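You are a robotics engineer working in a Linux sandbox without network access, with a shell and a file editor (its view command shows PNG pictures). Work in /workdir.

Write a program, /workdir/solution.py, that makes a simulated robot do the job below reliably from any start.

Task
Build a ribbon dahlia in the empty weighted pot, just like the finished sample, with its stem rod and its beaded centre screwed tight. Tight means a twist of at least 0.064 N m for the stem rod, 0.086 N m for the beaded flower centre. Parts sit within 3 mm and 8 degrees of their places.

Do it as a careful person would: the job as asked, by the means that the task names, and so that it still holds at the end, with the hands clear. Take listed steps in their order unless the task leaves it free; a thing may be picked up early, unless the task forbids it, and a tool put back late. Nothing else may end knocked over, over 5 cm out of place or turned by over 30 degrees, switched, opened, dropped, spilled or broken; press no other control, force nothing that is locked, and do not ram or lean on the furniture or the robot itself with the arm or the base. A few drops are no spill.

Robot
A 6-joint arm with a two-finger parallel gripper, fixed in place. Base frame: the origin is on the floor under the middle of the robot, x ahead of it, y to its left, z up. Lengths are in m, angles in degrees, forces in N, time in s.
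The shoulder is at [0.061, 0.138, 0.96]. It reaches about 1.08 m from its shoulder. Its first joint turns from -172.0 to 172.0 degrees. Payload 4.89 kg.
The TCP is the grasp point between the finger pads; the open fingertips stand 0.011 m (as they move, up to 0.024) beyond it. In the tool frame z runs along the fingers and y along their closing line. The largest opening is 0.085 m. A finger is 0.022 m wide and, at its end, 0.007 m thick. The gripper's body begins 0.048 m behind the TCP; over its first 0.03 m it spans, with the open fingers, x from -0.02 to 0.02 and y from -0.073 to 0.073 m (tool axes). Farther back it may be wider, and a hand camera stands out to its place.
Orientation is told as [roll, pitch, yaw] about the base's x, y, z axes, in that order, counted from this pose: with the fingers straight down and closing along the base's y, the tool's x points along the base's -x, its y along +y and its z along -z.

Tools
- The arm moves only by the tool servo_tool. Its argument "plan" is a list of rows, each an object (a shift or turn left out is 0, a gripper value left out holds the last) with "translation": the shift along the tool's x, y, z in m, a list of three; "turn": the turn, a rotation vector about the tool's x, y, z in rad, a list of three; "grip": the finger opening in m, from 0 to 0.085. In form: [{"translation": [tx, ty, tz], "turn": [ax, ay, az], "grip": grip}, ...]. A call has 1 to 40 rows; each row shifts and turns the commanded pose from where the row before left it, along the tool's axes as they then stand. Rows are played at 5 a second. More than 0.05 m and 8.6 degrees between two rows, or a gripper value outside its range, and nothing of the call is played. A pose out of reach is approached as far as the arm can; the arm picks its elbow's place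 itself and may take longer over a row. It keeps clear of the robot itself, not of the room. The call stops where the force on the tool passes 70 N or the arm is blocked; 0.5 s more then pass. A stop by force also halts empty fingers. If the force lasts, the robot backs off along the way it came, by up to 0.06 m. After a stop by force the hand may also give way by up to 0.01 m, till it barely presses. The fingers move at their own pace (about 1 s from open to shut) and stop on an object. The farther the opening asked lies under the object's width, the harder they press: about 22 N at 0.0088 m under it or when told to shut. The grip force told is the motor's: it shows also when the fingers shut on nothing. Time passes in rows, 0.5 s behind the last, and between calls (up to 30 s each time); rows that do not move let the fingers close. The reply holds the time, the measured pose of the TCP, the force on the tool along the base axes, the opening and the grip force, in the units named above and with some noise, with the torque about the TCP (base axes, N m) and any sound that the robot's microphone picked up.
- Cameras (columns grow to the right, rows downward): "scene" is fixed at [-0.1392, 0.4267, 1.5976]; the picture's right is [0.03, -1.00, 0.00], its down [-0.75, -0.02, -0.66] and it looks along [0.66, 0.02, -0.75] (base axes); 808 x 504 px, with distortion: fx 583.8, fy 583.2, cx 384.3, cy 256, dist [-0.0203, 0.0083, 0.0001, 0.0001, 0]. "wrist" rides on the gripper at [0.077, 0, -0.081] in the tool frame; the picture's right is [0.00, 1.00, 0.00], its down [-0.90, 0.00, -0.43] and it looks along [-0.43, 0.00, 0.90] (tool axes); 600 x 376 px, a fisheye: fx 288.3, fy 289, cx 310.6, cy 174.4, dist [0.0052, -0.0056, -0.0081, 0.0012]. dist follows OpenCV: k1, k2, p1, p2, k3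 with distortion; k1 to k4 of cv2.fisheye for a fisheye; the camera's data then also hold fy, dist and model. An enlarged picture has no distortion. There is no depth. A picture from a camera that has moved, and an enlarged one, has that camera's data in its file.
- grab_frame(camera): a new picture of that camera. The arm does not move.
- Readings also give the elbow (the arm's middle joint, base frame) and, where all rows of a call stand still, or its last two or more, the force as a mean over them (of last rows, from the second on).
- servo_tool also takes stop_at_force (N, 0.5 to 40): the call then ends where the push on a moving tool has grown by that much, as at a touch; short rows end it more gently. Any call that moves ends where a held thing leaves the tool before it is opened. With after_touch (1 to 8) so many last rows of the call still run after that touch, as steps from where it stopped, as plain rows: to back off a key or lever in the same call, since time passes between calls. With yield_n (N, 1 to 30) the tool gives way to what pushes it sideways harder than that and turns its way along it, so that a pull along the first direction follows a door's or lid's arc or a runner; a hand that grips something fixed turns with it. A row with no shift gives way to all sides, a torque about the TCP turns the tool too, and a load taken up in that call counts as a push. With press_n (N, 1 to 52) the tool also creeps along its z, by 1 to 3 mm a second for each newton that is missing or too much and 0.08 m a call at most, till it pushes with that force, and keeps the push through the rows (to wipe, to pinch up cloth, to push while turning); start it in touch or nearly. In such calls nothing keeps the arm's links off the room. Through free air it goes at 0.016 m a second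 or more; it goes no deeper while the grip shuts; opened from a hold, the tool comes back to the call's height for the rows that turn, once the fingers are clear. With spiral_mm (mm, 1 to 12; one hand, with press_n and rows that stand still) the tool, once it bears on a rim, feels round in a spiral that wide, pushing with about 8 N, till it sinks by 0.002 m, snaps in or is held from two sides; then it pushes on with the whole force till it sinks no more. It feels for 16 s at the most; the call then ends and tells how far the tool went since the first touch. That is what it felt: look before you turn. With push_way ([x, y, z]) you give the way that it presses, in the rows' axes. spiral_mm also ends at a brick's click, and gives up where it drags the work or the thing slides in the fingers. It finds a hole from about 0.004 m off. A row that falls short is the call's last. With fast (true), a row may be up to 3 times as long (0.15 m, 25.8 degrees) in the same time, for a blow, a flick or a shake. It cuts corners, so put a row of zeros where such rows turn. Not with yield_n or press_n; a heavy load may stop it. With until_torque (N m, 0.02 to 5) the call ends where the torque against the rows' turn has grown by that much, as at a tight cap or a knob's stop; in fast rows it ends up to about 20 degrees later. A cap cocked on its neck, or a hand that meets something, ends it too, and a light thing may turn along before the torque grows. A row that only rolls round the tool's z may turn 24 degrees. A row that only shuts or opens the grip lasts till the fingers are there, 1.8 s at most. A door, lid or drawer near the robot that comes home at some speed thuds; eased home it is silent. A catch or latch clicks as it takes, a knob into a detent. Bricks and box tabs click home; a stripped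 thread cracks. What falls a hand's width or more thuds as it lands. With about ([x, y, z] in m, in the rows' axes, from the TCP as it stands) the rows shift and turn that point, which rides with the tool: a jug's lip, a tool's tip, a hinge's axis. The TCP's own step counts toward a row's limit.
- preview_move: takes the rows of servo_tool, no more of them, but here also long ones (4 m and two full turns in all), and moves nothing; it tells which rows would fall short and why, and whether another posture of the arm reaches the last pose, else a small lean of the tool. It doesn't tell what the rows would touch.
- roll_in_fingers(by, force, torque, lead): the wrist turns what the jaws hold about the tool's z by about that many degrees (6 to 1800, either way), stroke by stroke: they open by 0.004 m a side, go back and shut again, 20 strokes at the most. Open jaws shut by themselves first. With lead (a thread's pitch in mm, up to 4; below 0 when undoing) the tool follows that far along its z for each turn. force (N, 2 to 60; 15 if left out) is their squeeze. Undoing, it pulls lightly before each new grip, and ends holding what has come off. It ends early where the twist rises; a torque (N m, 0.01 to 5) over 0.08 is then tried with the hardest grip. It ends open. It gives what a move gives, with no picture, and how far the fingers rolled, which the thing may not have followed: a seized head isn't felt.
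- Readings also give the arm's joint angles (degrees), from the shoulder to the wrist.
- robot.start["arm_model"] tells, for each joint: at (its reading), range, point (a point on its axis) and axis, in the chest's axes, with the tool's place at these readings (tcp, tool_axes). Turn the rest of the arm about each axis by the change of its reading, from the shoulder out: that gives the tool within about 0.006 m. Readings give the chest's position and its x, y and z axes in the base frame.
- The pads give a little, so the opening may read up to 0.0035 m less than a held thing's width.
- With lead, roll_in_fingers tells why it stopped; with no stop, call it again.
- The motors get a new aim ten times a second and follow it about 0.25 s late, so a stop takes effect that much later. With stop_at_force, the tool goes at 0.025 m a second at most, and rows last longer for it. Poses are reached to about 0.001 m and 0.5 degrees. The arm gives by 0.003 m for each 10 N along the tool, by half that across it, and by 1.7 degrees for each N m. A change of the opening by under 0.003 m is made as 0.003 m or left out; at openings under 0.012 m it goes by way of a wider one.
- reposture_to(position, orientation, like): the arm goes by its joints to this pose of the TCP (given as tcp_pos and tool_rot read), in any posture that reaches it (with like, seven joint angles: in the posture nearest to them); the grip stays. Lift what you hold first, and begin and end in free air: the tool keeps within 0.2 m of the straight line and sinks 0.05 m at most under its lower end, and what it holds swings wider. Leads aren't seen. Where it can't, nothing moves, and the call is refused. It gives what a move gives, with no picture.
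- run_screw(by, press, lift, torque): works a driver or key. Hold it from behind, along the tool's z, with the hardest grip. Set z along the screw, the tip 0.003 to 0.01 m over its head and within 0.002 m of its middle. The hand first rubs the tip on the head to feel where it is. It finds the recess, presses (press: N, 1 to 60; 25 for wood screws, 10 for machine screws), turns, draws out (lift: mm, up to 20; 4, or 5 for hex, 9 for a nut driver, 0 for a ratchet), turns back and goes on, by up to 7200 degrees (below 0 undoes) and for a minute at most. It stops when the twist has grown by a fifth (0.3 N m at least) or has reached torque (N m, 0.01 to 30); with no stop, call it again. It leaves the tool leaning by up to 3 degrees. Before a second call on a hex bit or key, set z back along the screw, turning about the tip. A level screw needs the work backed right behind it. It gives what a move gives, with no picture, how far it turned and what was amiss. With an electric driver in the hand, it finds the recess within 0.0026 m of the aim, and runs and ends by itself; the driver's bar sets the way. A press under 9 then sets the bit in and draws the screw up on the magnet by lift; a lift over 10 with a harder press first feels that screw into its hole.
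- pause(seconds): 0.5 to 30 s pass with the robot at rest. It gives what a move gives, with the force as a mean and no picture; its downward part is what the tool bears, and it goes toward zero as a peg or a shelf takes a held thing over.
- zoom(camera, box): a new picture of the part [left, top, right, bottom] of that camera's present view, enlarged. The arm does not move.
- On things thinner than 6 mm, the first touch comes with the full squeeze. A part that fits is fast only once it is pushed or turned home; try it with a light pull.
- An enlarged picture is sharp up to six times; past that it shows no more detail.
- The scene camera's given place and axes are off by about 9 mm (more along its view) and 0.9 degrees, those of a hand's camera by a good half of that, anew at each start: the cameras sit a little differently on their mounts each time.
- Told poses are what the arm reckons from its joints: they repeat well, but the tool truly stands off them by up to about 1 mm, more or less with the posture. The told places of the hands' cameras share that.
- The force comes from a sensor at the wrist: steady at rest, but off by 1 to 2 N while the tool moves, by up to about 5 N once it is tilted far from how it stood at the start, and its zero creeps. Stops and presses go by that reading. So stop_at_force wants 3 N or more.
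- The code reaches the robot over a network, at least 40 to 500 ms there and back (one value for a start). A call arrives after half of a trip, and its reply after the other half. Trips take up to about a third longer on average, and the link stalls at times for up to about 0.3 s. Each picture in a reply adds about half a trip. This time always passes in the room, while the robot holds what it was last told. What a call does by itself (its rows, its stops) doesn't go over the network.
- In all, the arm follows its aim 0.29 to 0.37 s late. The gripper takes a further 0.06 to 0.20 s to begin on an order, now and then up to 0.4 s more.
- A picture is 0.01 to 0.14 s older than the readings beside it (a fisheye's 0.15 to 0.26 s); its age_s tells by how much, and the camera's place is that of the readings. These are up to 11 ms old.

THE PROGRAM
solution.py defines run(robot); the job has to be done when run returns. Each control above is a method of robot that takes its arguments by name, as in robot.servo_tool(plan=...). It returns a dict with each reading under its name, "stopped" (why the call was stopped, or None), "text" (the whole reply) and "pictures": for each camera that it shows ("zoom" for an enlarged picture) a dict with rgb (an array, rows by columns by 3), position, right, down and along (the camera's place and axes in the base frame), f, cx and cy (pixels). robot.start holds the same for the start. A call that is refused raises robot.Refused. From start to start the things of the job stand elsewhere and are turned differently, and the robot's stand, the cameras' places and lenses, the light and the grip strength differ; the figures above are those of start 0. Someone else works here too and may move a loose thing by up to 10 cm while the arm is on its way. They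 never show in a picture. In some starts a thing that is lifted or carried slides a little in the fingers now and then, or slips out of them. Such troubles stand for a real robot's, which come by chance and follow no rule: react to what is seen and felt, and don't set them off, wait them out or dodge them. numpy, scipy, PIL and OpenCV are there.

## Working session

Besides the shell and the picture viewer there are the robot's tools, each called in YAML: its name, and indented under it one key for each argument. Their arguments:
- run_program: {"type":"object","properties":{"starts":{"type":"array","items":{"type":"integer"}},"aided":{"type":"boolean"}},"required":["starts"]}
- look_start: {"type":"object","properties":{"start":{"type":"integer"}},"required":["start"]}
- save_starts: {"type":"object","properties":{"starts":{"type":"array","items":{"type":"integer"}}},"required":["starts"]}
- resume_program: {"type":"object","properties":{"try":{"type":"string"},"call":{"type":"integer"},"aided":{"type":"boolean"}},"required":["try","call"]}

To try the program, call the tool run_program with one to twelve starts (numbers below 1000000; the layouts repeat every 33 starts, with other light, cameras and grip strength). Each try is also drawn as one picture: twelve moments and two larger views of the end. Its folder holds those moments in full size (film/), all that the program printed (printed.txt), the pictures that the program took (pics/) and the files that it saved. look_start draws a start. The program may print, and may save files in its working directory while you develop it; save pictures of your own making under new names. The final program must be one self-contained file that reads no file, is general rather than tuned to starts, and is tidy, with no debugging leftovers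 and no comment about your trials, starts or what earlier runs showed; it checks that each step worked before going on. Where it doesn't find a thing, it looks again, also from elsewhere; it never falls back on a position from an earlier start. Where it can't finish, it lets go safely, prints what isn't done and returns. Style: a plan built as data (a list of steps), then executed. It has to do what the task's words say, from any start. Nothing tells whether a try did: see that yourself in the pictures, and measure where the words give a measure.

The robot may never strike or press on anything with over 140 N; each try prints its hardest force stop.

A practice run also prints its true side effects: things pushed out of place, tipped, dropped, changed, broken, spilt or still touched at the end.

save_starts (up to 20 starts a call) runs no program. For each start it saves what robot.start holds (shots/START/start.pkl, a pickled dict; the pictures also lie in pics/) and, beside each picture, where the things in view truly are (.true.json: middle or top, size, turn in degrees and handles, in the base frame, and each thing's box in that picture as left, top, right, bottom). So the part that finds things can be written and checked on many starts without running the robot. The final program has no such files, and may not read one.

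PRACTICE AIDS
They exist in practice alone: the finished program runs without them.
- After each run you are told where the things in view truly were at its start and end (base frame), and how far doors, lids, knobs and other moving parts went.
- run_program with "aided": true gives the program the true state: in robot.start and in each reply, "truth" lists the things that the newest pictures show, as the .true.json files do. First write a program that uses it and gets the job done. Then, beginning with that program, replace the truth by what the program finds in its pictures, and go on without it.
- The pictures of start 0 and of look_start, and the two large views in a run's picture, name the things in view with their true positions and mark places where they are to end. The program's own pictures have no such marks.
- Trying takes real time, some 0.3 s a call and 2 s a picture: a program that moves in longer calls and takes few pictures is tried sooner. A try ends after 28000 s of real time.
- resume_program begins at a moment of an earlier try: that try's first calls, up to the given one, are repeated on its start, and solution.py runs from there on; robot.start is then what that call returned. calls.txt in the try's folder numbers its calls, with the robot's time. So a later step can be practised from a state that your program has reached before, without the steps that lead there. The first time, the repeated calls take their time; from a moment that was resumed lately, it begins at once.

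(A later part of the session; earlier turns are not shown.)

```bash
cd /workdir; cat src/i_hand.py src/j_job.py
```

```text
# --------------------------------------------------------------------------- handling

class Hand:
    """Takes parts up, knows how they sit in the fingers, and puts them down again."""

    def __init__(self, arm, camera, space, bench):
        self.arm, self.camera, self.space, self.bench = arm, camera, space, bench
        self.kind = self.held = self.origin = self.gripped = None

    def holds(self, kind, held):
        self.kind, self.held = kind, held
        self.space.load = kind.bulk(held) if kind else np.zeros((0, 3))

    def clutter(self, kind, sighting, pose):
        """How much of the room for the open fingers is taken by other things, from 0 to 1."""
        x, y = np.meshgrid(np.linspace(-0.012, 0.012, 9), kind.opening / 2 + np.linspace(0, 0.01, 5))
        x, y = np.vstack([x, x]), np.vstack([y, -y])
        tips = pose.to_world(np.stack([x, y, 0 * x + fingertip(kind.opening)], axis=-1))
        board_top = self.bench.height + BOARD
        taken = sighting.colours.shows("any", tips)[0]
        on_board = sighting.colours.shows("board", level(tips) + board_top * UP)[0]
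        return float(np.mean(taken + 3 * on_board * (tips[..., 2] < board_top + 0.001)))

    def choose_grasp(self, kind, sighting, usable, attempt):
        """The easiest yaw and lean of the fingers that also let the part be put in its place."""
        placed = sighting.placed
        outward, choices = heading(placed.top), []
        for turned, lean in product(range(-150, 151, 10), range(-45, 46, 5)):
            if kind.overlap(lean) > 0.0035:
                pose = kind.grasp(placed, outward + turned, lean)
                slant, closing = angle_between(pose.R[:, 2], -UP), abs(pose.R[2, 1])
                cost = (abs(lean) / 25 + (slant / 45) ** 4 + 3 * closing + abs(turned - 50 * (attempt % 2)) / 200
                        + (0 if kind is ROD else 3 * self.clutter(kind, sighting, pose)))
                choices.append((cost, outward + turned, lean, pose))
        for _, yaw, lean, pose in sorted(choices, key=lambda choice: choice[0]):
            lowest = pose.p[2] + (fingertip(kind.widths[0]) * pose.R[2, 2] - FINGER_HALF_WIDTH * abs(pose.R[2, 0])
                                  - kind.opening / 2 * abs(pose.R[2, 1]))
            if (lowest > self.bench.height + 0.0015 and usable(placed.seen_from(pose), pose)
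                    and all(self.space.fits(near, kind.opening, but=("rod",))
                            for near in (pose, pose.shifted(0.02 * UP), pose.backed(0.05)))):
                return yaw, lean
        raise Trouble(f"the fingers cannot get at the {kind.name}")

    def seen_again(self, kind, placed, guesses, reach, belief):
        """One more close picture of a part whose place is nearly known."""
        view = self.camera.close_up([placed.top, placed.below(kind.height)], 0.016 + reach / 2)
        return locate([view], kind.shape, guesses, reach, belief)

    def take(self, kind, sighting, usable, attempt):
        """Grips a part and lifts it over the low things."""
        arm, placed = self.arm, sighting.placed
        yaw, lean = self.choose_grasp(kind, sighting, usable, attempt)
        pose = kind.grasp(placed, yaw, lean)
        above = pose.backed(0.05)
        self.space.travel(above, kind.opening)
        arm.settle(above, placed.seen_from(pose).top)
        seen, support = self.seen_again(kind, placed, [placed], 0.004, near_to(placed, 0.0005, 1))
        if support < GOOD_SUPPORT - 0.15 or norm(seen.top - placed.top) > 0.003:
            raise Trouble(f"the {kind.name} is no longer where it was")
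        if arm.probe(pose) > max(0.0015, kind.overlap(lean) - 0.004):
            arm.move(above)
            raise Trouble(f"the fingers met something before they were round the {kind.name}")
        arm.grip(0.0)
        if not kind.widths[0] <= arm.width <= kind.widths[1]:
            width = arm.width
            arm.grip(kind.opening)
            arm.move(above)
            raise Trouble(f"the fingers closed to {1000 * width:.0f} mm, which is not the {kind.name}")
        held = placed.seen_from(arm.pose)
        self.origin, self.gripped = placed, arm.pose
        self.space.things.pop("rod", None)
        self.holds(kind, Placed(held.top * [1, 0, 1], unit(held.axis * [1, 0, 1])))
        self.lift()

    def lift(self):
        arm = self.arm
        rise = max(0.02, self.space.floor + 0.005 - arm.aim.to_world(self.space.load)[:, 2].min())
        clear, high = arm.aim.shifted(0.02 * UP), self.space.raised(arm.aim, arm.aim.p[2] + rise)
        arm.follow(line(arm.aim, clear, step=0.007) + line(clear, high, step=0.015))

    def check_hold(self):
        """Measures how the part sits in the fingers; returns how far its lower end has moved."""
        kind, pose, before = self.kind, self.arm.pose, self.held
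        if self.arm.width < kind.widths[0] - 0.002:
            raise Slipped(f"the {kind.name} is no longer in the fingers")
        loose = 4.0 if kind.widths[0] > 0.03 else 1.0

        def belief(placed):
            local = placed.seen_from(pose)
            return np.concatenate([(local.top - before.top) / [0.0015, 0.0003 * loose, 0.0015],
                                   (local.axis - before.axis) / np.radians([3, 0.5 * loose, 3])])

        placed = before.carried_to(pose)
        swings = (0, -3, 3, -6, 6, -10, 10) if kind is ROD else (0, -10, 10, -20, 20)
        guesses = [Placed(placed.top, turn(pose.R[:, 1], angle) @ placed.axis) for angle in swings]
        seen, support = self.seen_again(kind, placed, guesses, 0.008, belief)
        if support < GOOD_SUPPORT - 0.2:
            return 0.0
        self.holds(kind, seen.seen_from(pose))
        return float(norm(seen.below(kind.height) - placed.below(kind.height)))

    def pose_for(self, bottom, yaw, kind=None, held=None):
        """The pose that holds a part upright, with its lower end at a place."""
        kind, held = kind or self.kind, held or self.held
        return placing(held.below(kind.height), bottom, uprighting(held.axis, yaw))

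    def let_go(self):
        self.arm.grip(self.kind.opening)
        self.holds(None, None)

    def put_back(self):
        """Sets the held part down as it lay, and leaves it."""
        arm, R = self.arm, self.gripped.R
        pose = placing(self.held.top, self.origin.top, rotation(swing(R @ self.held.axis, self.origin.axis)) @ R)
        self.space.travel(self.space.raised(pose, pose.p[2] + 0.06))
        arm.move(pose.shifted(0.02 * UP), step=0.015)
        arm.probe(pose.shifted(-0.005 * UP))
        self.let_go()
        arm.move(arm.aim.backed(0.05))


# --------------------------------------------------------------------------- the job

class Builder:
    """The steps of the job. Each checks its result and raises Trouble where that is wrong."""

    def __init__(self, robot):
        self.arm = Arm(robot)
        self.camera = HandCamera(robot, self.arm)
        self.space = Space(self.arm, BENCH_GUESS + LOW_THINGS)
        self.bench = Bench(robot, self.arm, self.camera, self.space)
        self.hand = Hand(self.arm, self.camera, self.space, self.bench)
        self.attempt = 0
        self.stack = []        # the kinds that are on the pot, from the rod upward
        self.leaves = None     # the bearing of the last collar's leaves
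        self.wound = 0.0       # how far the newest screwed part has been turned

    # ----- where things are on the pot

    @property
    def tip(self):
        return self.bench.pot + ROD_STANDS * UP

    @property
    def seat(self):
        """The top of the highest part on the rod."""
        return self.tip + (sum(kind.height for kind in self.stack[1:]) - FOOT_DEPTH) * UP

    def screwed(self, kind):
        """Where the rod or the centre stands, as far as it has been screwed down."""
        rest = max(0.0, THREAD - PITCH * self.wound / 360)
        return Placed(self.tip + (rest + (0.0 if kind is not CENTRE else CENTRE.height - 0.009)) * UP, UP)

    def note_flower(self, middle=None):
        """Takes the pot to stand under a point, and keeps the arm clear of what is on it."""
        if middle is not None:
            self.bench.pot = level(middle) + self.bench.pot[2] * UP
        cylinders, bottom = [(POT_RADIUS, 0.0, self.bench.pot[2])], self.tip[2] - FOOT_DEPTH
        for kind in self.stack:
            if kind is ROD:
                cylinders.append((ROD_RADIUS, 0.0, self.tip[2] + THREAD))
            else:
                cylinders.append((kind.radius, bottom, bottom + max(kind.height + THREAD, 0.024)))
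                bottom += kind.height
        self.space.put("flower", self.bench.pot, *cylinders)

    # ----- bringing a part to the pot

    def mouth(self, kind):
        """Where a part's lower end meets what it goes on."""
        return self.bench.pot if kind is ROD else self.tip

    def way_down(self, kind, held):
        """How far under its mouth a part's lower end is lowered in the fingers."""
        if kind in (ROD, CENTRE):
            return 0.007
        palm = PALM - 0.007 + held.below(kind.height)[2]
        return max(kind.height, min(self.tip[2] - self.seat[2] - 0.009, palm))

    def yaws(self, kind, held, leaves=None):
        """The yaws at which the hand can lower a part into its place, the best first."""
        mouth, outward = self.mouth(kind), heading(self.bench.pot)
        if leaves is not None:
            wanted = self.leaves - bearing_of(uprighting(held.axis, 0.0) @ leaves)
            yaws = sorted((outward + wrap(wanted + half - outward) for half in (0, 180)),
                          key=lambda yaw: abs(yaw - outward))
        elif kind in (ROD, CENTRE):
            yaws = outward + np.arange(140, -141, -10)
        else:
            yaws = outward + np.array(sorted(range(-150, 151, 15), key=abs))
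        for yaw in yaws:
            ends = [self.hand.pose_for(mouth + rise * UP, yaw, kind, held)
                    for rise in (HOVER + 0.004, -self.way_down(kind, held))]
            if all(self.space.fits(pose, kind.opening, but=("flower",), room=0.015) for pose in ends):
                yield yaw

    def fetch(self, kind):
        """Finds a part and takes it up; returns the way its leaves point in the hand, if any."""
        sighting = self.bench.find(kind, self.attempt)
        leaves = None
        if kind is COLLAR:
            placed = sighting.placed
            leaves = sighting.colours.long_way(kind.colour, Placed(placed.below(0.006), placed.axis), kind.radius)
            if COLLAR not in self.stack:
                self.leaves = bearing_of(leaves)

        def usable(held, pose):
            yaws = self.yaws(kind, held, None if leaves is None else leaves @ pose.R)
            wanted = 9 if kind in (ROD, CENTRE) else 1
            return len(list(islice(yaws, wanted))) == wanted

        self.hand.take(kind, sighting, usable, self.attempt)
        return None if leaves is None else leaves @ self.hand.gripped.R

    def sight_mouth(self, yaw):
        """Holds the part beside the pot, and measures where the pot stands now."""
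        kind, hand = self.hand.kind, self.hand
        mouth = self.mouth(kind)
        near_side = np.sign(toward(yaw + 90) @ (self.arm.pose.p - mouth)) or 1.0
        poses = []
        for lean, side in product((0, 5, 10, 15, 20), (near_side, -near_side)):
            bottom = mouth + side * (1.3 * kind.radius + 0.035) * toward(yaw + 90) + 0.025 * UP
            R = turn(toward(heading(mouth) + 90), -lean) @ uprighting(hand.held.axis, yaw)
            poses.append(placing(hand.held.below(kind.height), bottom, R))
        self.space.travel(self.space.best(poses, self.arm.width, room=0.01))
        guess = Placed(mouth, UP)
        if kind is ROD:
            shape, points = INSERT, [mouth]
        else:
            base = FOOT_RADIUS if self.stack[-1] is ROD else self.stack[-1].shape.rims[0][0]
            shape, points = stem(mouth[2] - self.seat[2], base), [mouth, self.seat]
        view = self.camera.close_up(points, 0.018)

        def belief(placed):
            return np.concatenate([(placed.top - mouth) / [0.005, 0.005, 0.00002],
                                   (placed.axis - UP) / np.radians(0.05)])

        placed, support = locate([view], shape, [guess], 0.008, belief)
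        if support < GOOD_SUPPORT - 0.15:
            raise Trouble("the pot is not where it was")
        self.note_flower(placed.top)

    def line_up(self, yaw):
        """Holds the part's lower end just over its mouth, going by how it sits in the fingers."""
        hand, arm = self.hand, self.arm
        over = self.mouth(hand.kind) + HOVER * UP
        self.space.travel(hand.pose_for(over, yaw))
        for _ in range(3):
            moved = hand.check_hold()
            arm.settle(hand.pose_for(over, yaw), hand.held.below(hand.kind.height))
            if moved < 0.002:
                break

    def offer(self, leaves=None):
        """Lowers the held part onto its mouth; returns how far under the mouth its end came."""
        hand, arm, kind = self.hand, self.arm, self.hand.kind
        yaw = next(self.yaws(kind, hand.held, leaves), None)
        if yaw is None:
            raise Trouble(f"the arm cannot hold the {kind.name} over the pot in this grip")
        self.sight_mouth(yaw)
        self.line_up(yaw)
        bottom = hand.held.below(kind.height)
        arm.probe(arm.aim.shifted(-(HOVER + self.way_down(kind, hand.held)) * UP))
        return self.mouth(kind)[2] - arm.pose.to_world(bottom)[2]

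    def withdraw(self):
        """Rises straight up until the fingers and what they hold are over the flower."""
        arm = self.arm
        lowest = arm.aim.to_world(np.vstack([self.space.load, [0, 0, 0.03]]))[:, 2].min()
        top = self.screwed(self.stack[-1]).top[2] if CENTRE in self.stack else self.mouth(self.hand.kind)[2]
        arm.move(arm.aim.shifted(max(0.0, top + 0.012 - lowest) * UP), step=0.02)

    def see_on_pot(self, kind, top):
        """Looks from two sides at a part on the pot; returns how far over its place it sits."""
        target = self.tip + max(0.0, top[2] - self.tip[2]) * UP
        points = [top, top - kind.height * UP]
        views = self.bench.two_views(target, 0.05, points, 0.018, (-35, 35))
        guess = Placed(top, UP)
        placed, support = locate(views, kind.shape, [guess], 0.01, near_to(guess, 0.01, 0.3))
        if support < GOOD_SUPPORT - 0.15:
            raise Trouble(f"the {kind.name} is not to be seen in its place")
        self.note_flower(placed.top)
        return placed.top[2] - top[2]

    # ----- turning

    def turn_held(self, free, angle):
        """Turns the gripped part clockwise about the pot's axis; returns the twist against that."""
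        self.arm.follow(arc(self.arm.aim, self.bench.pot, -angle))
        return self.arm.load_since(free, self.bench.pot)[1]

    def swing_to(self, yaw):
        """Turns the open hand round the pot's axis."""
        self.arm.follow(arc(self.arm.aim, self.bench.pot, yaw - lean_and_yaw(self.arm.aim)[1]))

    def press(self, free, force):
        """Presses the gripped part down with about this force."""
        arm, sunk = self.arm, 0.0
        while sunk < 0.012:
            missing = force - arm.load_since(free, self.bench.pot)[0]
            if missing < 1.0:
                break
            step = float(np.clip(0.0004 * missing, 0.001, 0.003))
            arm.move(arm.aim.shifted(-step * UP))
            sunk += step
        return sunk

    def sweep(self, kind, leans, widest):
        """The lean, first yaw and angle of the longest turning stroke round a part on the pot."""
        placed, outward, strokes = self.screwed(kind), heading(self.bench.pot), []
        for lean in leans:
            free = [self.space.fits(kind.grasp(placed, outward + turned, lean), kind.opening, but=("flower",),
                                    room=0.015) for turned in range(-widest, widest + 1, 10)]
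            for run, in ndimage.find_objects(ndimage.label(free)[0]):
                strokes.append((lean, outward - widest + 10 * (run.stop - 1), 10 * (run.stop - run.start - 1)))
        lean, yaw, angle = max(strokes, key=lambda stroke: stroke[2] - 2 * stroke[0], default=(0, 0, 0))
        if angle < 20:
            raise Trouble(f"the arm cannot turn the {kind.name}")
        return lean, yaw, angle

    def screw(self, kind, leans, widest, push, torque, strokes):
        """Turns a part clockwise, stroke by stroke, until it resists with a torque; tells if it did."""
        arm = self.arm
        lean, yaw, angle = self.sweep(kind, leans, widest)
        middle = kind.grasp(self.screwed(kind), yaw - angle / 2, lean)
        self.space.travel(middle.backed(0.055), kind.opening)
        if arm.probe(middle) > 0.003:
            raise Trouble(f"the fingers met something before they were round the {kind.name}")
        twist = 0.0
        for _ in range(strokes(angle)):
            self.swing_to(yaw)
            arm.settle(kind.grasp(self.screwed(kind), yaw, lean))
            free = arm.feel()
            arm.grip(0.0)
            if not kind.widths[0] <= arm.width <= kind.widths[1]:
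                arm.grip(kind.opening)
                raise Trouble(f"the fingers did not close on the {kind.name}")
            sunk, turned, twist = self.press(free, push), 0.0, 0.0
            while turned < angle and twist < torque:
                to_go = 360 * THREAD / PITCH - self.wound
                piece = min(angle - turned, 4.0 if twist > SNUG else float(np.clip(to_go - 150, 12, 140)))
                twist = self.turn_held(free, piece)
                turned, self.wound = turned + piece, self.wound + piece
                if twist >= torque:
                    arm.feel(3)
                    twist = arm.load_since(free, self.bench.pot)[1]
            left = twist
            for _ in range(6):
                if left > 2 * SNUG:
                    left = self.turn_held(free, -3.0)
            arm.follow([arm.aim.shifted(sunk * UP), kind.opening])
            if twist >= torque:
                break
        self.swing_to(yaw - angle / 2)
        arm.move(arm.aim.backed(0.055), step=0.02)
        return twist >= torque

    # ----- the steps

    def find_pot(self):
        self.bench.pot = None
        self.bench.survey(self.attempt)
        places = self.bench.spot_pots()
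        if not places:
            raise Trouble("no empty pot is to be seen")
        for place in self.bench.leads_for(ROD)[:1]:
            self.space.put("rod", place, (0.03, 0.0, self.bench.height + BOARD + ROD_STANDS))
        self.bench.measure_mount(places[0])
        self.bench.spot_pots()
        self.bench.leads = {}
        for kind in KINDS:
            self.bench.leads_for(kind)

    def start_thread(self, kind):
        """Sets the rod or the centre on its thread, and turns it until a light pull shows it fast."""
        arm, hand = self.arm, self.hand
        if hand.kind is None:
            self.fetch(kind)
        for _ in range(3):
            depth = self.offer()
            if depth > 0.0065:
                self.withdraw()
                continue
            yaws = list(self.yaws(kind, hand.held))
            first = lean_and_yaw(arm.aim)[1]
            angle = 10 * (len(yaws) - 1)
            free = arm.feel()
            sunk = self.press(free, 5.0)
            self.turn_held(free, angle)
            pressed = arm.aim
            arm.move(pressed.shifted((sunk + 0.003) * UP), step=0.002)
            arm.feel()
            pull = -arm.load_since(free, self.bench.pot)[0]
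            print("depth", depth, "sunk", sunk, "pull", pull, "angle", angle)
            if pull > 1.2:
                arm.move(pressed.shifted((sunk - 0.0005) * UP), step=0.002)
                hand.let_go()
                self.wound = angle
                self.stack.append(kind)
                self.note_flower()
                self.swing_to(first - angle / 2)
                arm.move(arm.aim.backed(0.055), step=0.02)
                return
            self.withdraw()
        raise Trouble(f"the thread of the {kind.name} does not take")

    def screw_down(self, kind):
        self.see_on_pot(kind, self.screwed(kind).top)
        turns = 360 * (THREAD / PITCH + 1) - self.wound
        self.screw(kind, (0, 5, 10, 15, 20), 140, 5.0, SNUG, lambda angle: max(1, int(np.ceil(turns / angle))))
        self.wound = 360 * THREAD / PITCH
        high = self.see_on_pot(kind, self.screwed(kind).top)
        if high > 0.002:
            self.wound -= 360 * high / PITCH
            raise Trouble(f"the {kind.name} still stands {1000 * high:.1f} mm high")

    def tighten(self, kind, torque):
        grip, leans = (ROD_BY_FOOT, (35,)) if kind is ROD else (kind, (0, 5, 10, 15, 20))
        if not self.screw(grip, leans, 60, 11.0, torque, lambda angle: 8):
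            raise Trouble(f"the {kind.name} does not come tight")

    def slide_on(self, kind):
        """Threads a part on the rod, lets it slide to its seat, and looks that it is there."""
        hand = self.hand
        if hand.kind is None:
            self.held_leaves = self.fetch(kind)
        for _ in range(4):
            wanted = self.way_down(kind, hand.held)
            depth = self.offer(self.held_leaves)
            print("  depth %.1f of %.1f" % (depth * 1e3, wanted * 1e3))
            if depth > min(wanted - 0.003, kind.height + 0.004):
                break
            self.withdraw()
        else:
            raise Trouble(f"the {kind.name} does not go on the rod")
        hand.let_go()
        self.withdraw()
        high = self.see_on_pot(kind, self.seat + kind.height * UP)
        if abs(high) > 0.003:
            raise Trouble(f"the {kind.name} sits {1000 * high:.1f} mm off its place")
        self.stack.append(kind)
        self.note_flower()
        self.bench.leads_for(kind)[:1] = []
        if kind is COLLAR:
            self.leaves += 90

    def finish(self):
        high = self.see_on_pot(CENTRE, self.screwed(CENTRE).top)
        self.space.travel(self.space.raised(self.arm.aim, self.tip[2] + 0.12, 0.2))
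        if abs(high) > 0.003:
            raise Trouble(f"the {CENTRE.name} sits {1000 * high:.1f} mm off its place")

    def recover(self, trouble):
        """Gets ready for another attempt."""
        arm, hand = self.arm, self.hand
        if isinstance(trouble, Slipped) and hand.kind:
            place = arm.pose.to_world(hand.held.top)
            self.bench.leads_for(hand.kind)[:1] = [level(place) + self.bench.part_level * UP]
            hand.let_go()


PALM, HOVER, SNUG = 0.048, 0.015, 0.035


def arc(pose, point, angle):
    """Poses along a turn about the upright line through a point."""
    rolls = norm(level(pose.p - point)) + norm(level(pose.R[:, 2])) < 1e-6
    count = max(1, int(np.ceil(abs(angle) / (20.0 if rolls else 8.0))))
    return [pose.turned(point, angle * (k + 1) / count) for k in range(count)]


@dataclass(frozen=True)
class Step:
    name: str
    action: object
    details: tuple = ()


ATTEMPTS = 5
PLAN = [
    Step("find the empty pot", Builder.find_pot),
    Step("stand the stem rod in the pot", Builder.start_thread, (ROD,)),
    Step("screw the stem rod down", Builder.screw_down, (ROD,)),
    Step("tighten the stem rod", Builder.tighten, (ROD, 0.13)),
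    *(Step(f"slide the {kind.name} on the rod", Builder.slide_on, (kind,))
      for kind in (SLEEVE, COLLAR, SLEEVE, COLLAR, CALYX, LARGEST, LARGE, MEDIUM, SMALL, SMALLEST)),
    Step("set the beaded centre on the rod", Builder.start_thread, (CENTRE,)),
    Step("screw the beaded centre down", Builder.screw_down, (CENTRE,)),
    Step("tighten the beaded centre", Builder.tighten, (CENTRE, 0.14)),
    Step("look the flower over and clear the hand", Builder.finish),
]


def run(robot):
    builder = Builder(robot)
    for number, step in enumerate(PLAN):
        for builder.attempt in range(ATTEMPTS):
            try:
                step.action(builder, *step.details)
                break
            except Trouble as trouble:
                print(f"{step.name}: {trouble}")
                builder.recover(trouble)
        else:
            print("Not done:", "; ".join(later.name for later in PLAN[number:]))
            return
    print("The dahlia is built.")
```

```bash
cd /workdir; cat dev/spy.py dev/data.py; ls; ls runs 2>/dev/null | tail -30
```

```text
# ---- development harness
import time as _time, pickle as _pickle, traceback as _tb, sys as _sys
_T={'truth':[], 'time':0,'n':0}; _IM=[]; _LOG=[]
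def _r(v,k=1e3,d=1): return (np.round(np.asarray(v)*k,d)+0).tolist()
class _Robot:
    def __init__(s,r): s.r=r; s.start=r.start; s.Refused=r.Refused
    def __getattr__(s,n):
        def f(**k):
            _T['n']+=1
            o=getattr(s.r,n)(**k)
            if o.get('truth'): _T['truth']=o['truth']
            if 'time' in o: _T['time']=o['time']
            for p in o.get('pictures',{}).values(): p['call']=_T['n']
            extra=[l for l in o['text'].split('\n') if 'sound' in l.lower() or 'heard' in l.lower()]
            if o.get('stopped') or extra: print('    [%d t%.0f]'%(_T['n'],_T['time']),(o.get('stopped') or '')[:70],extra,o.get('tcp_pos'),o.get('ft_force'),o.get('grip_width'))
            return o
        return f
_locate=locate
def locate(views,shape,guesses,reach,belief=None):
    pl,su=_locate(views,shape,guesses,reach,belief)
    who=_sys._getframe(1).f_code.co_name
    if who=='seen_again': who=_sys._getframe(2).f_code.co_name
    tr=''
    if _T['truth']:
        t=min(_T['truth'],key=lambda t:norm((np.array(t['centre'])-pl.top)*[1,1,0.3]))
        tr='| %s d%s z%s tilt %s'%(t['name'][:12],_r((np.array(t['centre'])-pl.top)[:2]),t['foot_top_z'],t['tilt'])
    if who!='measure_mount' or su<0.75: print('   %3d %-11s t%.0f su %.2f top %s tilt %.1f off %s'%(len(_IM),who,_T['time'],su,_r(pl.top),pl.tilt,_r(pl.top-guesses[0].top)),tr)
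    _LOG.append((who,[(v.picture['call'],v.tool.p,v.tool.R,v.eye,v.axes) for v in views],pl.top,pl.axis,su))
    for v in views:
        px=drawn(shape,pl,v)[1]; lo,hi=px.min(0),px.max(0); c=(lo+hi)/2; h=max((hi-lo).max()*0.6,0.016*v.scale(pl.top)); k=200/(2*h)
        M=np.array([[k,0,100-k*c[0]],[0,k,100-k*c[1]]]); im=cv2.warpAffine(cv2.GaussianBlur(v.rgb,(0,0),max(0.3,0.4/k)),M,(200,200))
        for p in px[::2]:
            q=M@[*p,1]; cv2.circle(im,(int(q[0]*16),int(q[1]*16)),10,(0,255,255),-1,cv2.LINE_AA,4)
        cv2.putText(im,'%d %s %.2f'%(len(_IM),who[:9],su),(2,12),0,0.42,(255,255,0),1,cv2.LINE_AA); _IM.append(im)
    return pl,su
def _wrap(cls,name,show):
    g=getattr(cls,name)
    def f(s,*a,**k):
        r=g(s,*a,**k); show(s,a,r); return r
    setattr(cls,name,f)
_wrap(Hand,'choose_grasp',lambda s,a,r:print('   grasp',a[0].name,'turned %.0f lean %d'%(r[0]-heading(a[1].placed.top),r[1])))
_wrap(Hand,'lift',lambda s,a,r:print('   lifted width',s.arm.width,'held',_r(s.held.top),_r(s.held.axis,1,2)))
_wrap(Bench,'measure_mount',lambda s,a,r:print('   mount',_r(s.camera.mount[:3]),_r(np.degrees(s.camera.mount[3:]),1,2),'pot',_r(s.pot),'bearing',s.bearing,{k:_r(v[0][:2],1,3) for k,v in s.space.things.items()}))
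_TW=[]
_wrap(Builder,'turn_held',lambda s,a,r:_TW.append('%.0f:%.0f/%.0f'%(a[1],r*1e3,s.arm.load_since(a[0],s.bench.pot)[0])))
def _flush(s,a,r):
    if _TW: print('    wound %.0f'%s.wound,' '.join(_TW)); _TW.clear()
_wrap(Builder,'swing_to',_flush)
def _announce(step):
    def f(b,*d):
        print('== %s (call %d, t %.0f)'%(step.name,_T['n'],_T['time'])); step.action(b,*d)
    return Step(step.name,f,step.details)
PLAN=[_announce(s) for s in PLAN]
_run=run
def run(robot):
    import builtins, io
    out=open('log.txt','w'); _p=builtins.print; short=[]
    def pr(*a,**k):
        line_=' '.join(str(x) for x in a); out.write(line_+'\n'); out.flush()
        if not line_.startswith((' ','==','depth')): _p('t%.0f'%_T['time'],line_[:160])
    globals()['print']=pr
    try: _run(_Robot(robot))
    except Exception: pr(_tb.format_exc()); _p(_tb.format_exc()[-600:])
    _pickle.dump(_LOG,open('log.pkl','wb'))
    for n in range(0,len(_IM),60):
        ims=_IM[n:n+60]; ims+=[ims[0]*0]*(-len(ims)%10)
        cv2.imwrite('fits%d.jpg'%(n//60),np.vstack([np.hstack(ims[i:i+10]) for i in range(0,len(ims),10)])[:,:,::-1])
import pickle,numpy as np,glob,os,sys
def load_src(*names):
    g={'__name__':'__main__'}
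    src=''.join(open(f).read() for f in sorted(glob.glob('/workdir/src/*.py')) if not names or os.path.basename(f)[0] in names)
    open('/tmp/cat_src.py','w').write(src)
    exec(compile(src,'/tmp/cat_src.py','exec'),g); return g
RUNS={17:'015_start17',**{s:f'016_start{s}' for s in (0,5,8,18,22,27,31,32)}}
def data(s): return pickle.load(open(f'/workdir/runs/{RUNS[s]}/data.pkl','rb'))
def sheet(imgs,out,cols,size,labels=None):
    from PIL import Image,ImageDraw
    h=int(size*max(i.shape[0]/i.shape[1] for i in imgs)); rows=(len(imgs)+cols-1)//cols
    im=Image.new('RGB',(cols*size,rows*h))
    for i,a in enumerate(imgs):
        a=Image.fromarray(np.ascontiguousarray(a)); a=a.resize((size,int(a.size[1]*size/a.size[0])),Image.LANCZOS)
        if labels: ImageDraw.Draw(a).text((3,3),str(labels[i]),fill=(255,255,0))
        im.paste(a,((i%cols)*size,(i//cols)*h))
    im.save(out)
import json,cv2
def pics(run):
    out=[]
    for f in sorted(glob.glob(f'/workdir/runs/{run}/pics/*.png'),key=lambda f:(int(os.path.basename(f).split('_')[0]),f)):
        out.append(f)
    return out
def pic(f):
    d=json.load(open(f[:-4]+'.json')); d['rgb']=np.ascontiguousarray(cv2.imread(f)[:,:,::-1])
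    for k in ('position','right','down','along'): d[k]=np.array(d[k])
    return d
build.sh
dev
pics
runs
shots
solution.py
src
start0
view
002_start1
004_start0
005_start0
006_start0
007_start0
008_start0
009_start2
010_start2
011_start2
012_start2
013_start2
014_start17
015_start17
016_start0
016_start18
016_start22
016_start27
016_start31
016_start32
016_start5
016_start8
017_start17
017_start2
018_start17
018_start2
```

```bash
cd /workdir; ls runs/018_start17 runs/018_start2 | head -40; cat runs/018_start2/log.txt | cut -c1-220; nproc; free -g
```

```text
runs/018_start17:
calls.txt
film
film.png
fits0.jpg
fits1.jpg
log.pkl
log.txt
pics
printed.txt
solution.py

runs/018_start2:
calls.txt
film
film.png
fits0.jpg
log.pkl
log.txt
pics
printed.txt
solution.py
== find the empty pot (call 1, t 0)
   mount [8.1, 2.1, -6.3] [-0.09, 0.14, -0.06] pot [592.9, 507.6, 811.9] bearing 44.25 {'sample': [0.802, 0.593], 'rod': [0.854, 0.259], 'flower': [0.593, 0.508]}
== stand the stem rod in the pot (call 33, t 60)
     9 inspect     t92 su 0.77 top [850.9, 258.5, 954.0] tilt 0.1 off [2.1, 1.5, -7.9] | stem rod d[-0.9, -0.5] z[0.77, 0.954] tilt 0
   grasp stem rod turned 0 lean 0
    11 take        t98 su 0.81 top [850.8, 258.8, 953.7] tilt 0.1 off [-0.1, 0.3, -0.3] | stem rod d[-0.8, -0.8] z[0.77, 0.954] tilt 0
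   lifted width 0.006 held [-0.4, 0.0, -9.6] [0.0, 0.0, -1.0]
    12 sight_mouth t112 su 0.90 top [592.9, 508.0, 811.9] tilt 0.0 off [0.0, 0.3, 0.0] | weighted pot d[-0.9, -1.0] z[0.76, 0.812] tilt 0
    13 check_hold  t115 su 0.57 top [590.2, 508.4, 1009.7] tilt 2.3 off [-2.3, 0.9, -0.6] | stem rod d[3.8, -1.4] z[0.826, 1.011] tilt 0
    14 check_hold  t121 su 0.55 top [592.5, 509.0, 1010.6] tilt 0.8 off [-0.6, 0.4, -0.3] | stem rod d[0.5, -1.0] z[0.827, 1.012] tilt 2
    15 check_hold  t123 su 0.53 top [588.9, 508.7, 1010.1] tilt 2.9 off [-4.0, 0.5, -0.7] | stem rod d[5.1, -1.7] z[0.828, 1.013] tilt 2
    [58 t127] stopped in row 5: the force on the tool changed by as much as was aske [] [0.5998, 0.5068, 0.9859] [0.1, -0.1, 0.5] 0.006
    [59 t129] stopped in row 2: the force on the tool changed by as much as was aske [] [0.5991, 0.5062, 0.9857] [-0.2, 0.1, 0.6] 0.006
depth 0.0018457782535438172 sunk 0.002 pull 1.1479751586425162 angle 280
    16 sight_mouth t155 su 0.92 top [592.4, 507.7, 811.9] tilt 0.0 off [-0.4, -0.3, 0.0] | weighted pot d[-0.4, -0.7] z[0.76, 0.812] tilt 0
    17 check_hold  t158 su 0.55 top [592.7, 509.1, 1011.7] tilt 0.6 off [0.5, 0.1, 0.2] | stem rod d[1.3, -1.1] z[0.829, 1.014] tilt 3
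    [76 t166] stopped in row 5: the force on the tool changed by as much as was aske [] [0.5974, 0.5068, 0.9846] [-1.3, -0.1, 0.4] 0.006
    [77 t167] stopped in row 1: the force on the tool changed by as much as was aske [] [0.5975, 0.5071, 0.9846] [-1.4, 0.0, 0.2] 0.006
depth 0.0027554109087279954 sunk 0.003 pull 7.894918606104917 angle 280
    wound 280 280:6/3 280:21/3
== screw the stem rod down (call 89, t 195)
    18 see_on_pot  t201 su 0.57 top [595.6, 509.4, 993.6] tilt 0.1 off [3.2, 1.7, 0.4] | stem rod d[-0.6, -0.4] z[0.809, 0.993] tilt 0
    wound 560 140:15/4 140:-6/3
    wound 840 140:5/4 140:14/3
    wound 1120 140:10/7 140:10/3
    wound 1400 140:9/3 140:20/3
    wound 1680 140:26/6 140:5/6
    wound 1960 140:15/6 140:15/3
    wound 2240 50:20/6 12:20/6 12:20/6 12:20/6 12:20/6 12:20/6 12:21/6 12:20/6 12:20/6 12:20/6 12:10/6 12:30/6 12:48/3 12:49/3 12:49/3 12:49/3 12:49/4 12:49/4 12:39/4 12:49/4 2:59/4
    wound 2276 12:60/4 12:60/3 12:60/3
    20 see_on_pot  t453 su 0.53 top [596.2, 510.1, 988.3] tilt 0.1 off [0.6, 0.8, 0.4] | stem rod d[-0.2, -1.1] z[0.804, 0.988] tilt 0
== tighten the stem rod (call 235, t 453)
    wound 2176 12:178/11 4:203/11 -3:-47/9
== slide the stem sleeve on the rod (call 257, t 491)
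    22 inspect     t501 su 0.95 top [594.5, 359.4, 799.9] tilt 0.1 off [0.2, 0.1, 0.0] | stem sleeve d[-0.5, -0.4] z[0.778, 0.8] tilt 0
   grasp stem sleeve turned 0 lean 0
    24 take        t510 su 0.96 top [594.3, 359.2, 800.5] tilt 0.2 off [-0.2, -0.1, 0.5] | stem sleeve d[-0.3, -0.2] z[0.778, 0.8] tilt 0
   lifted width 0.0128 held [-0.3, 0.0, 10.3] [0.0, 0.0, -1.0]
    25 sight_mouth t520 su 0.67 top [596.8, 510.5, 987.9] tilt 0.1 off [0.7, 0.3, 0.0] | stem rod d[-0.8, -1.5] z[0.804, 0.988] tilt 0
    26 check_hold  t523 su 0.81 top [596.2, 511.0, 1024.5] tilt 0.3 off [-0.1, -0.1, 0.0] | stem sleeve d[-0.2, -1.0] z[1.003, 1.025] tilt 0
    [278 t529] stopped in row 6: the force on the tool changed by as much as was aske [] [0.5974, 0.5108, 1.0191] [-0.6, -0.3, 0.8] 0.0128
    [279 t530] stopped in row 2: the force on the tool changed by as much as was aske [] [0.5973, 0.5108, 1.0191] [-0.6, -0.3, 0.5] 0.0128
  depth 1.1 of 73.3
    27 sight_mouth t533 su 0.63 top [596.4, 510.4, 987.9] tilt 0.1 off [-0.4, -0.1, 0.0] | stem rod d[-0.4, -1.4] z[0.804, 0.988] tilt 0
    28 check_hold  t536 su 0.81 top [596.4, 510.5, 1024.7] tilt 0.2 off [-0.1, 0.2, -0.4] | stem sleeve d[-0.4, -0.5] z[1.003, 1.025] tilt 0
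  depth 73.2 of 73.3
    [287 t544]  ['heard: thud'] [0.5962, 0.5101, 0.9472] [-0.2, 0.1, 0.3] 0.022
    29 see_on_pot  t553 su 0.65 top [596.7, 510.1, 847.6] tilt 0.0 off [0.2, -0.3, -0.3] | stem sleeve d[-0.7, -1.1] z[0.826, 0.848] tilt 0
== slide the leaf collar on the rod (call 292, t 553)
    31 inspect     t563 su 0.88 top [683.6, 250.7, 792.1] tilt 1.5 off [-2.4, 3.5, 0.2] | leaf collar d[-0.6, -0.7] z[0.778, 0.792] tilt 0
   grasp leaf collar turned -50 lean 0
    33 take        t574 su 0.86 top [683.3, 251.3, 792.6] tilt 0.5 off [-0.3, 0.6, 0.5] | leaf collar d[-0.3, -1.3] z[0.778, 0.792] tilt 0
   lifted width 0.014 held [0.1, 0.0, 16.5] [0.0, 0.0, -1.0]
    34 sight_mouth t584 su 0.63 top [597.1, 510.3, 987.9] tilt 0.2 off [0.5, 0.2, 0.0] | stem rod d[-1.1, -1.3] z[0.804, 0.988] tilt 0
    35 check_hold  t588 su 0.75 top [600.5, 510.2, 1015.4] tilt 1.4 off [2.6, -0.9, -2.9] | leaf collar d[-2.5, 0.8] z[1.004, 1.018] tilt 1
    36 check_hold  t593 su 0.73 top [596.4, 511.0, 1017.9] tilt 4.0 off [-1.1, 1.4, 1.2] | leaf collar d[-1.4, 0.0] z[1.004, 1.021] tilt 2
    [318 t599] stopped in row 6: the force on the tool changed by as much as was aske [] [0.597, 0.5091, 1.0178] [-0.4, -0.4, -0.1] 0.014
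    [319 t600] stopped in row 2: the force on the tool changed by as much as was aske [] [0.5969, 0.5091, 1.0177] [-0.4, -0.5, 0.0] 0.014
  depth 2.3 of 71.5
    37 sight_mouth t604 su 0.68 top [597.1, 510.4, 987.9] tilt 0.2 off [-0.1, 0.1, 0.0] | stem rod d[-1.1, -1.4] z[0.804, 0.988] tilt 0
    38 check_hold  t607 su 0.74 top [597.2, 510.8, 1016.6] tilt 0.3 off [0.1, -0.3, 0.1] | leaf collar d[-2.2, 0.2] z[1.002, 1.021] tilt 3
    [326 t611] stopped in row 6: the force on the tool changed by as much as was aske [] [0.5965, 0.5099, 1.0181] [0.3, -0.6, 0.1] 0.014
    [327 t613] stopped in row 2: the force on the tool changed by as much as was aske [] [0.5962, 0.5101, 1.0181] [0.4, -1.0, -0.1] 0.014
  depth 1.8 of 73.0
    39 sight_mouth t616 su 0.67 top [596.8, 510.2, 987.9] tilt 0.2 off [-0.3, -0.1, 0.0] | stem rod d[-0.8, -1.2] z[0.804, 0.988] tilt 0
    40 check_hold  t619 su 0.74 top [596.3, 510.5, 1016.4] tilt 0.6 off [0.0, 0.1, -0.1] | leaf collar d[-2.3, -0.5] z[1.002, 1.02] tilt 3
    [334 t624] stopped in row 6: the force on the tool changed by as much as was aske [] [0.5958, 0.5099, 1.0186] [-0.5, -0.1, 0.7] 0.014
    [335 t625] stopped in row 2: the force on the tool changed by as much as was aske [] [0.5958, 0.5099, 1.0186] [-0.4, 0.0, 0.4] 0.014
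  depth 1.4 of 72.9
    41 sight_mouth t629 su 0.67 top [597.1, 510.4, 987.9] tilt 0.2 off [0.2, 0.2, 0.0] | stem rod d[-1.1, -1.4] z[0.804, 0.988] tilt 0
    42 check_hold  t632 su 0.74 top [596.9, 511.0, 1017.5] tilt 0.4 off [-0.2, 0.3, 0.0] | leaf collar d[-1.9, 0.0] z[1.003, 1.022] tilt 3
  depth 73.7 of 73.0
    43 see_on_pot  t650 su 0.47 top [596.7, 509.8, 862.3] tilt 0.1 off [-0.4, -0.6, 0.4] | leaf collar d[-0.7, -0.8] z[0.848, 0.862] tilt 0
== slide the stem sleeve on the rod (call 349, t 650)
Traceback (most recent call last):
  File "solution.py", line 1623, in run
    try: _run(_Robot(robot))
         ~~~~^^^^^^^^^^^^^^^
  File "solution.py", line 1552, in run
    step.action(builder, *step.details)
    ~~~~~~~~~~~^^^^^^^^^^^^^^^^^^^^^^^^
  File "solution.py", line 1612, in f
    print('== %s (call %d, t %.0f)'%(step.name,_T['n'],_T['time'])); step.action(b,*d)
                                                                     ~~~~~~~~~~~^^^^^^
  File "solution.py", line 1479, in slide_on
    self.held_leaves = self.fetch(kind)
                       ~~~~~~~~~~^^^^^^
  File "solution.py", line 1252, in fetch
    sighting = self.bench.find(kind, self.attempt)
  File "solution.py", line 1043, in find
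    placed = self.inspect(kind, place, colours, sides)
  File "solution.py", line 1014, in inspect
    placed, support = locate(views, kind.shape, guesses, 0.02)
                      ~~~~~~^^^^^^^^^^^^^^^^^^^^^^^^^^^^^^^^^^
  File "solution.py", line 1587, in locate
    tr='| %s d%s z%s tilt %s'%(t['name'][:12],_r((np.array(t['centre'])-pl.top)[:2]),t['foot_top_z'],t['tilt'])
                                                                                     ~^^^^^^^^^^^^^^
KeyError: 'foot_top_z'

2
               total        used        free      shared  buff/cache   available
Mem:               3           0           3           0           0           3
Swap:              0           0           0
```

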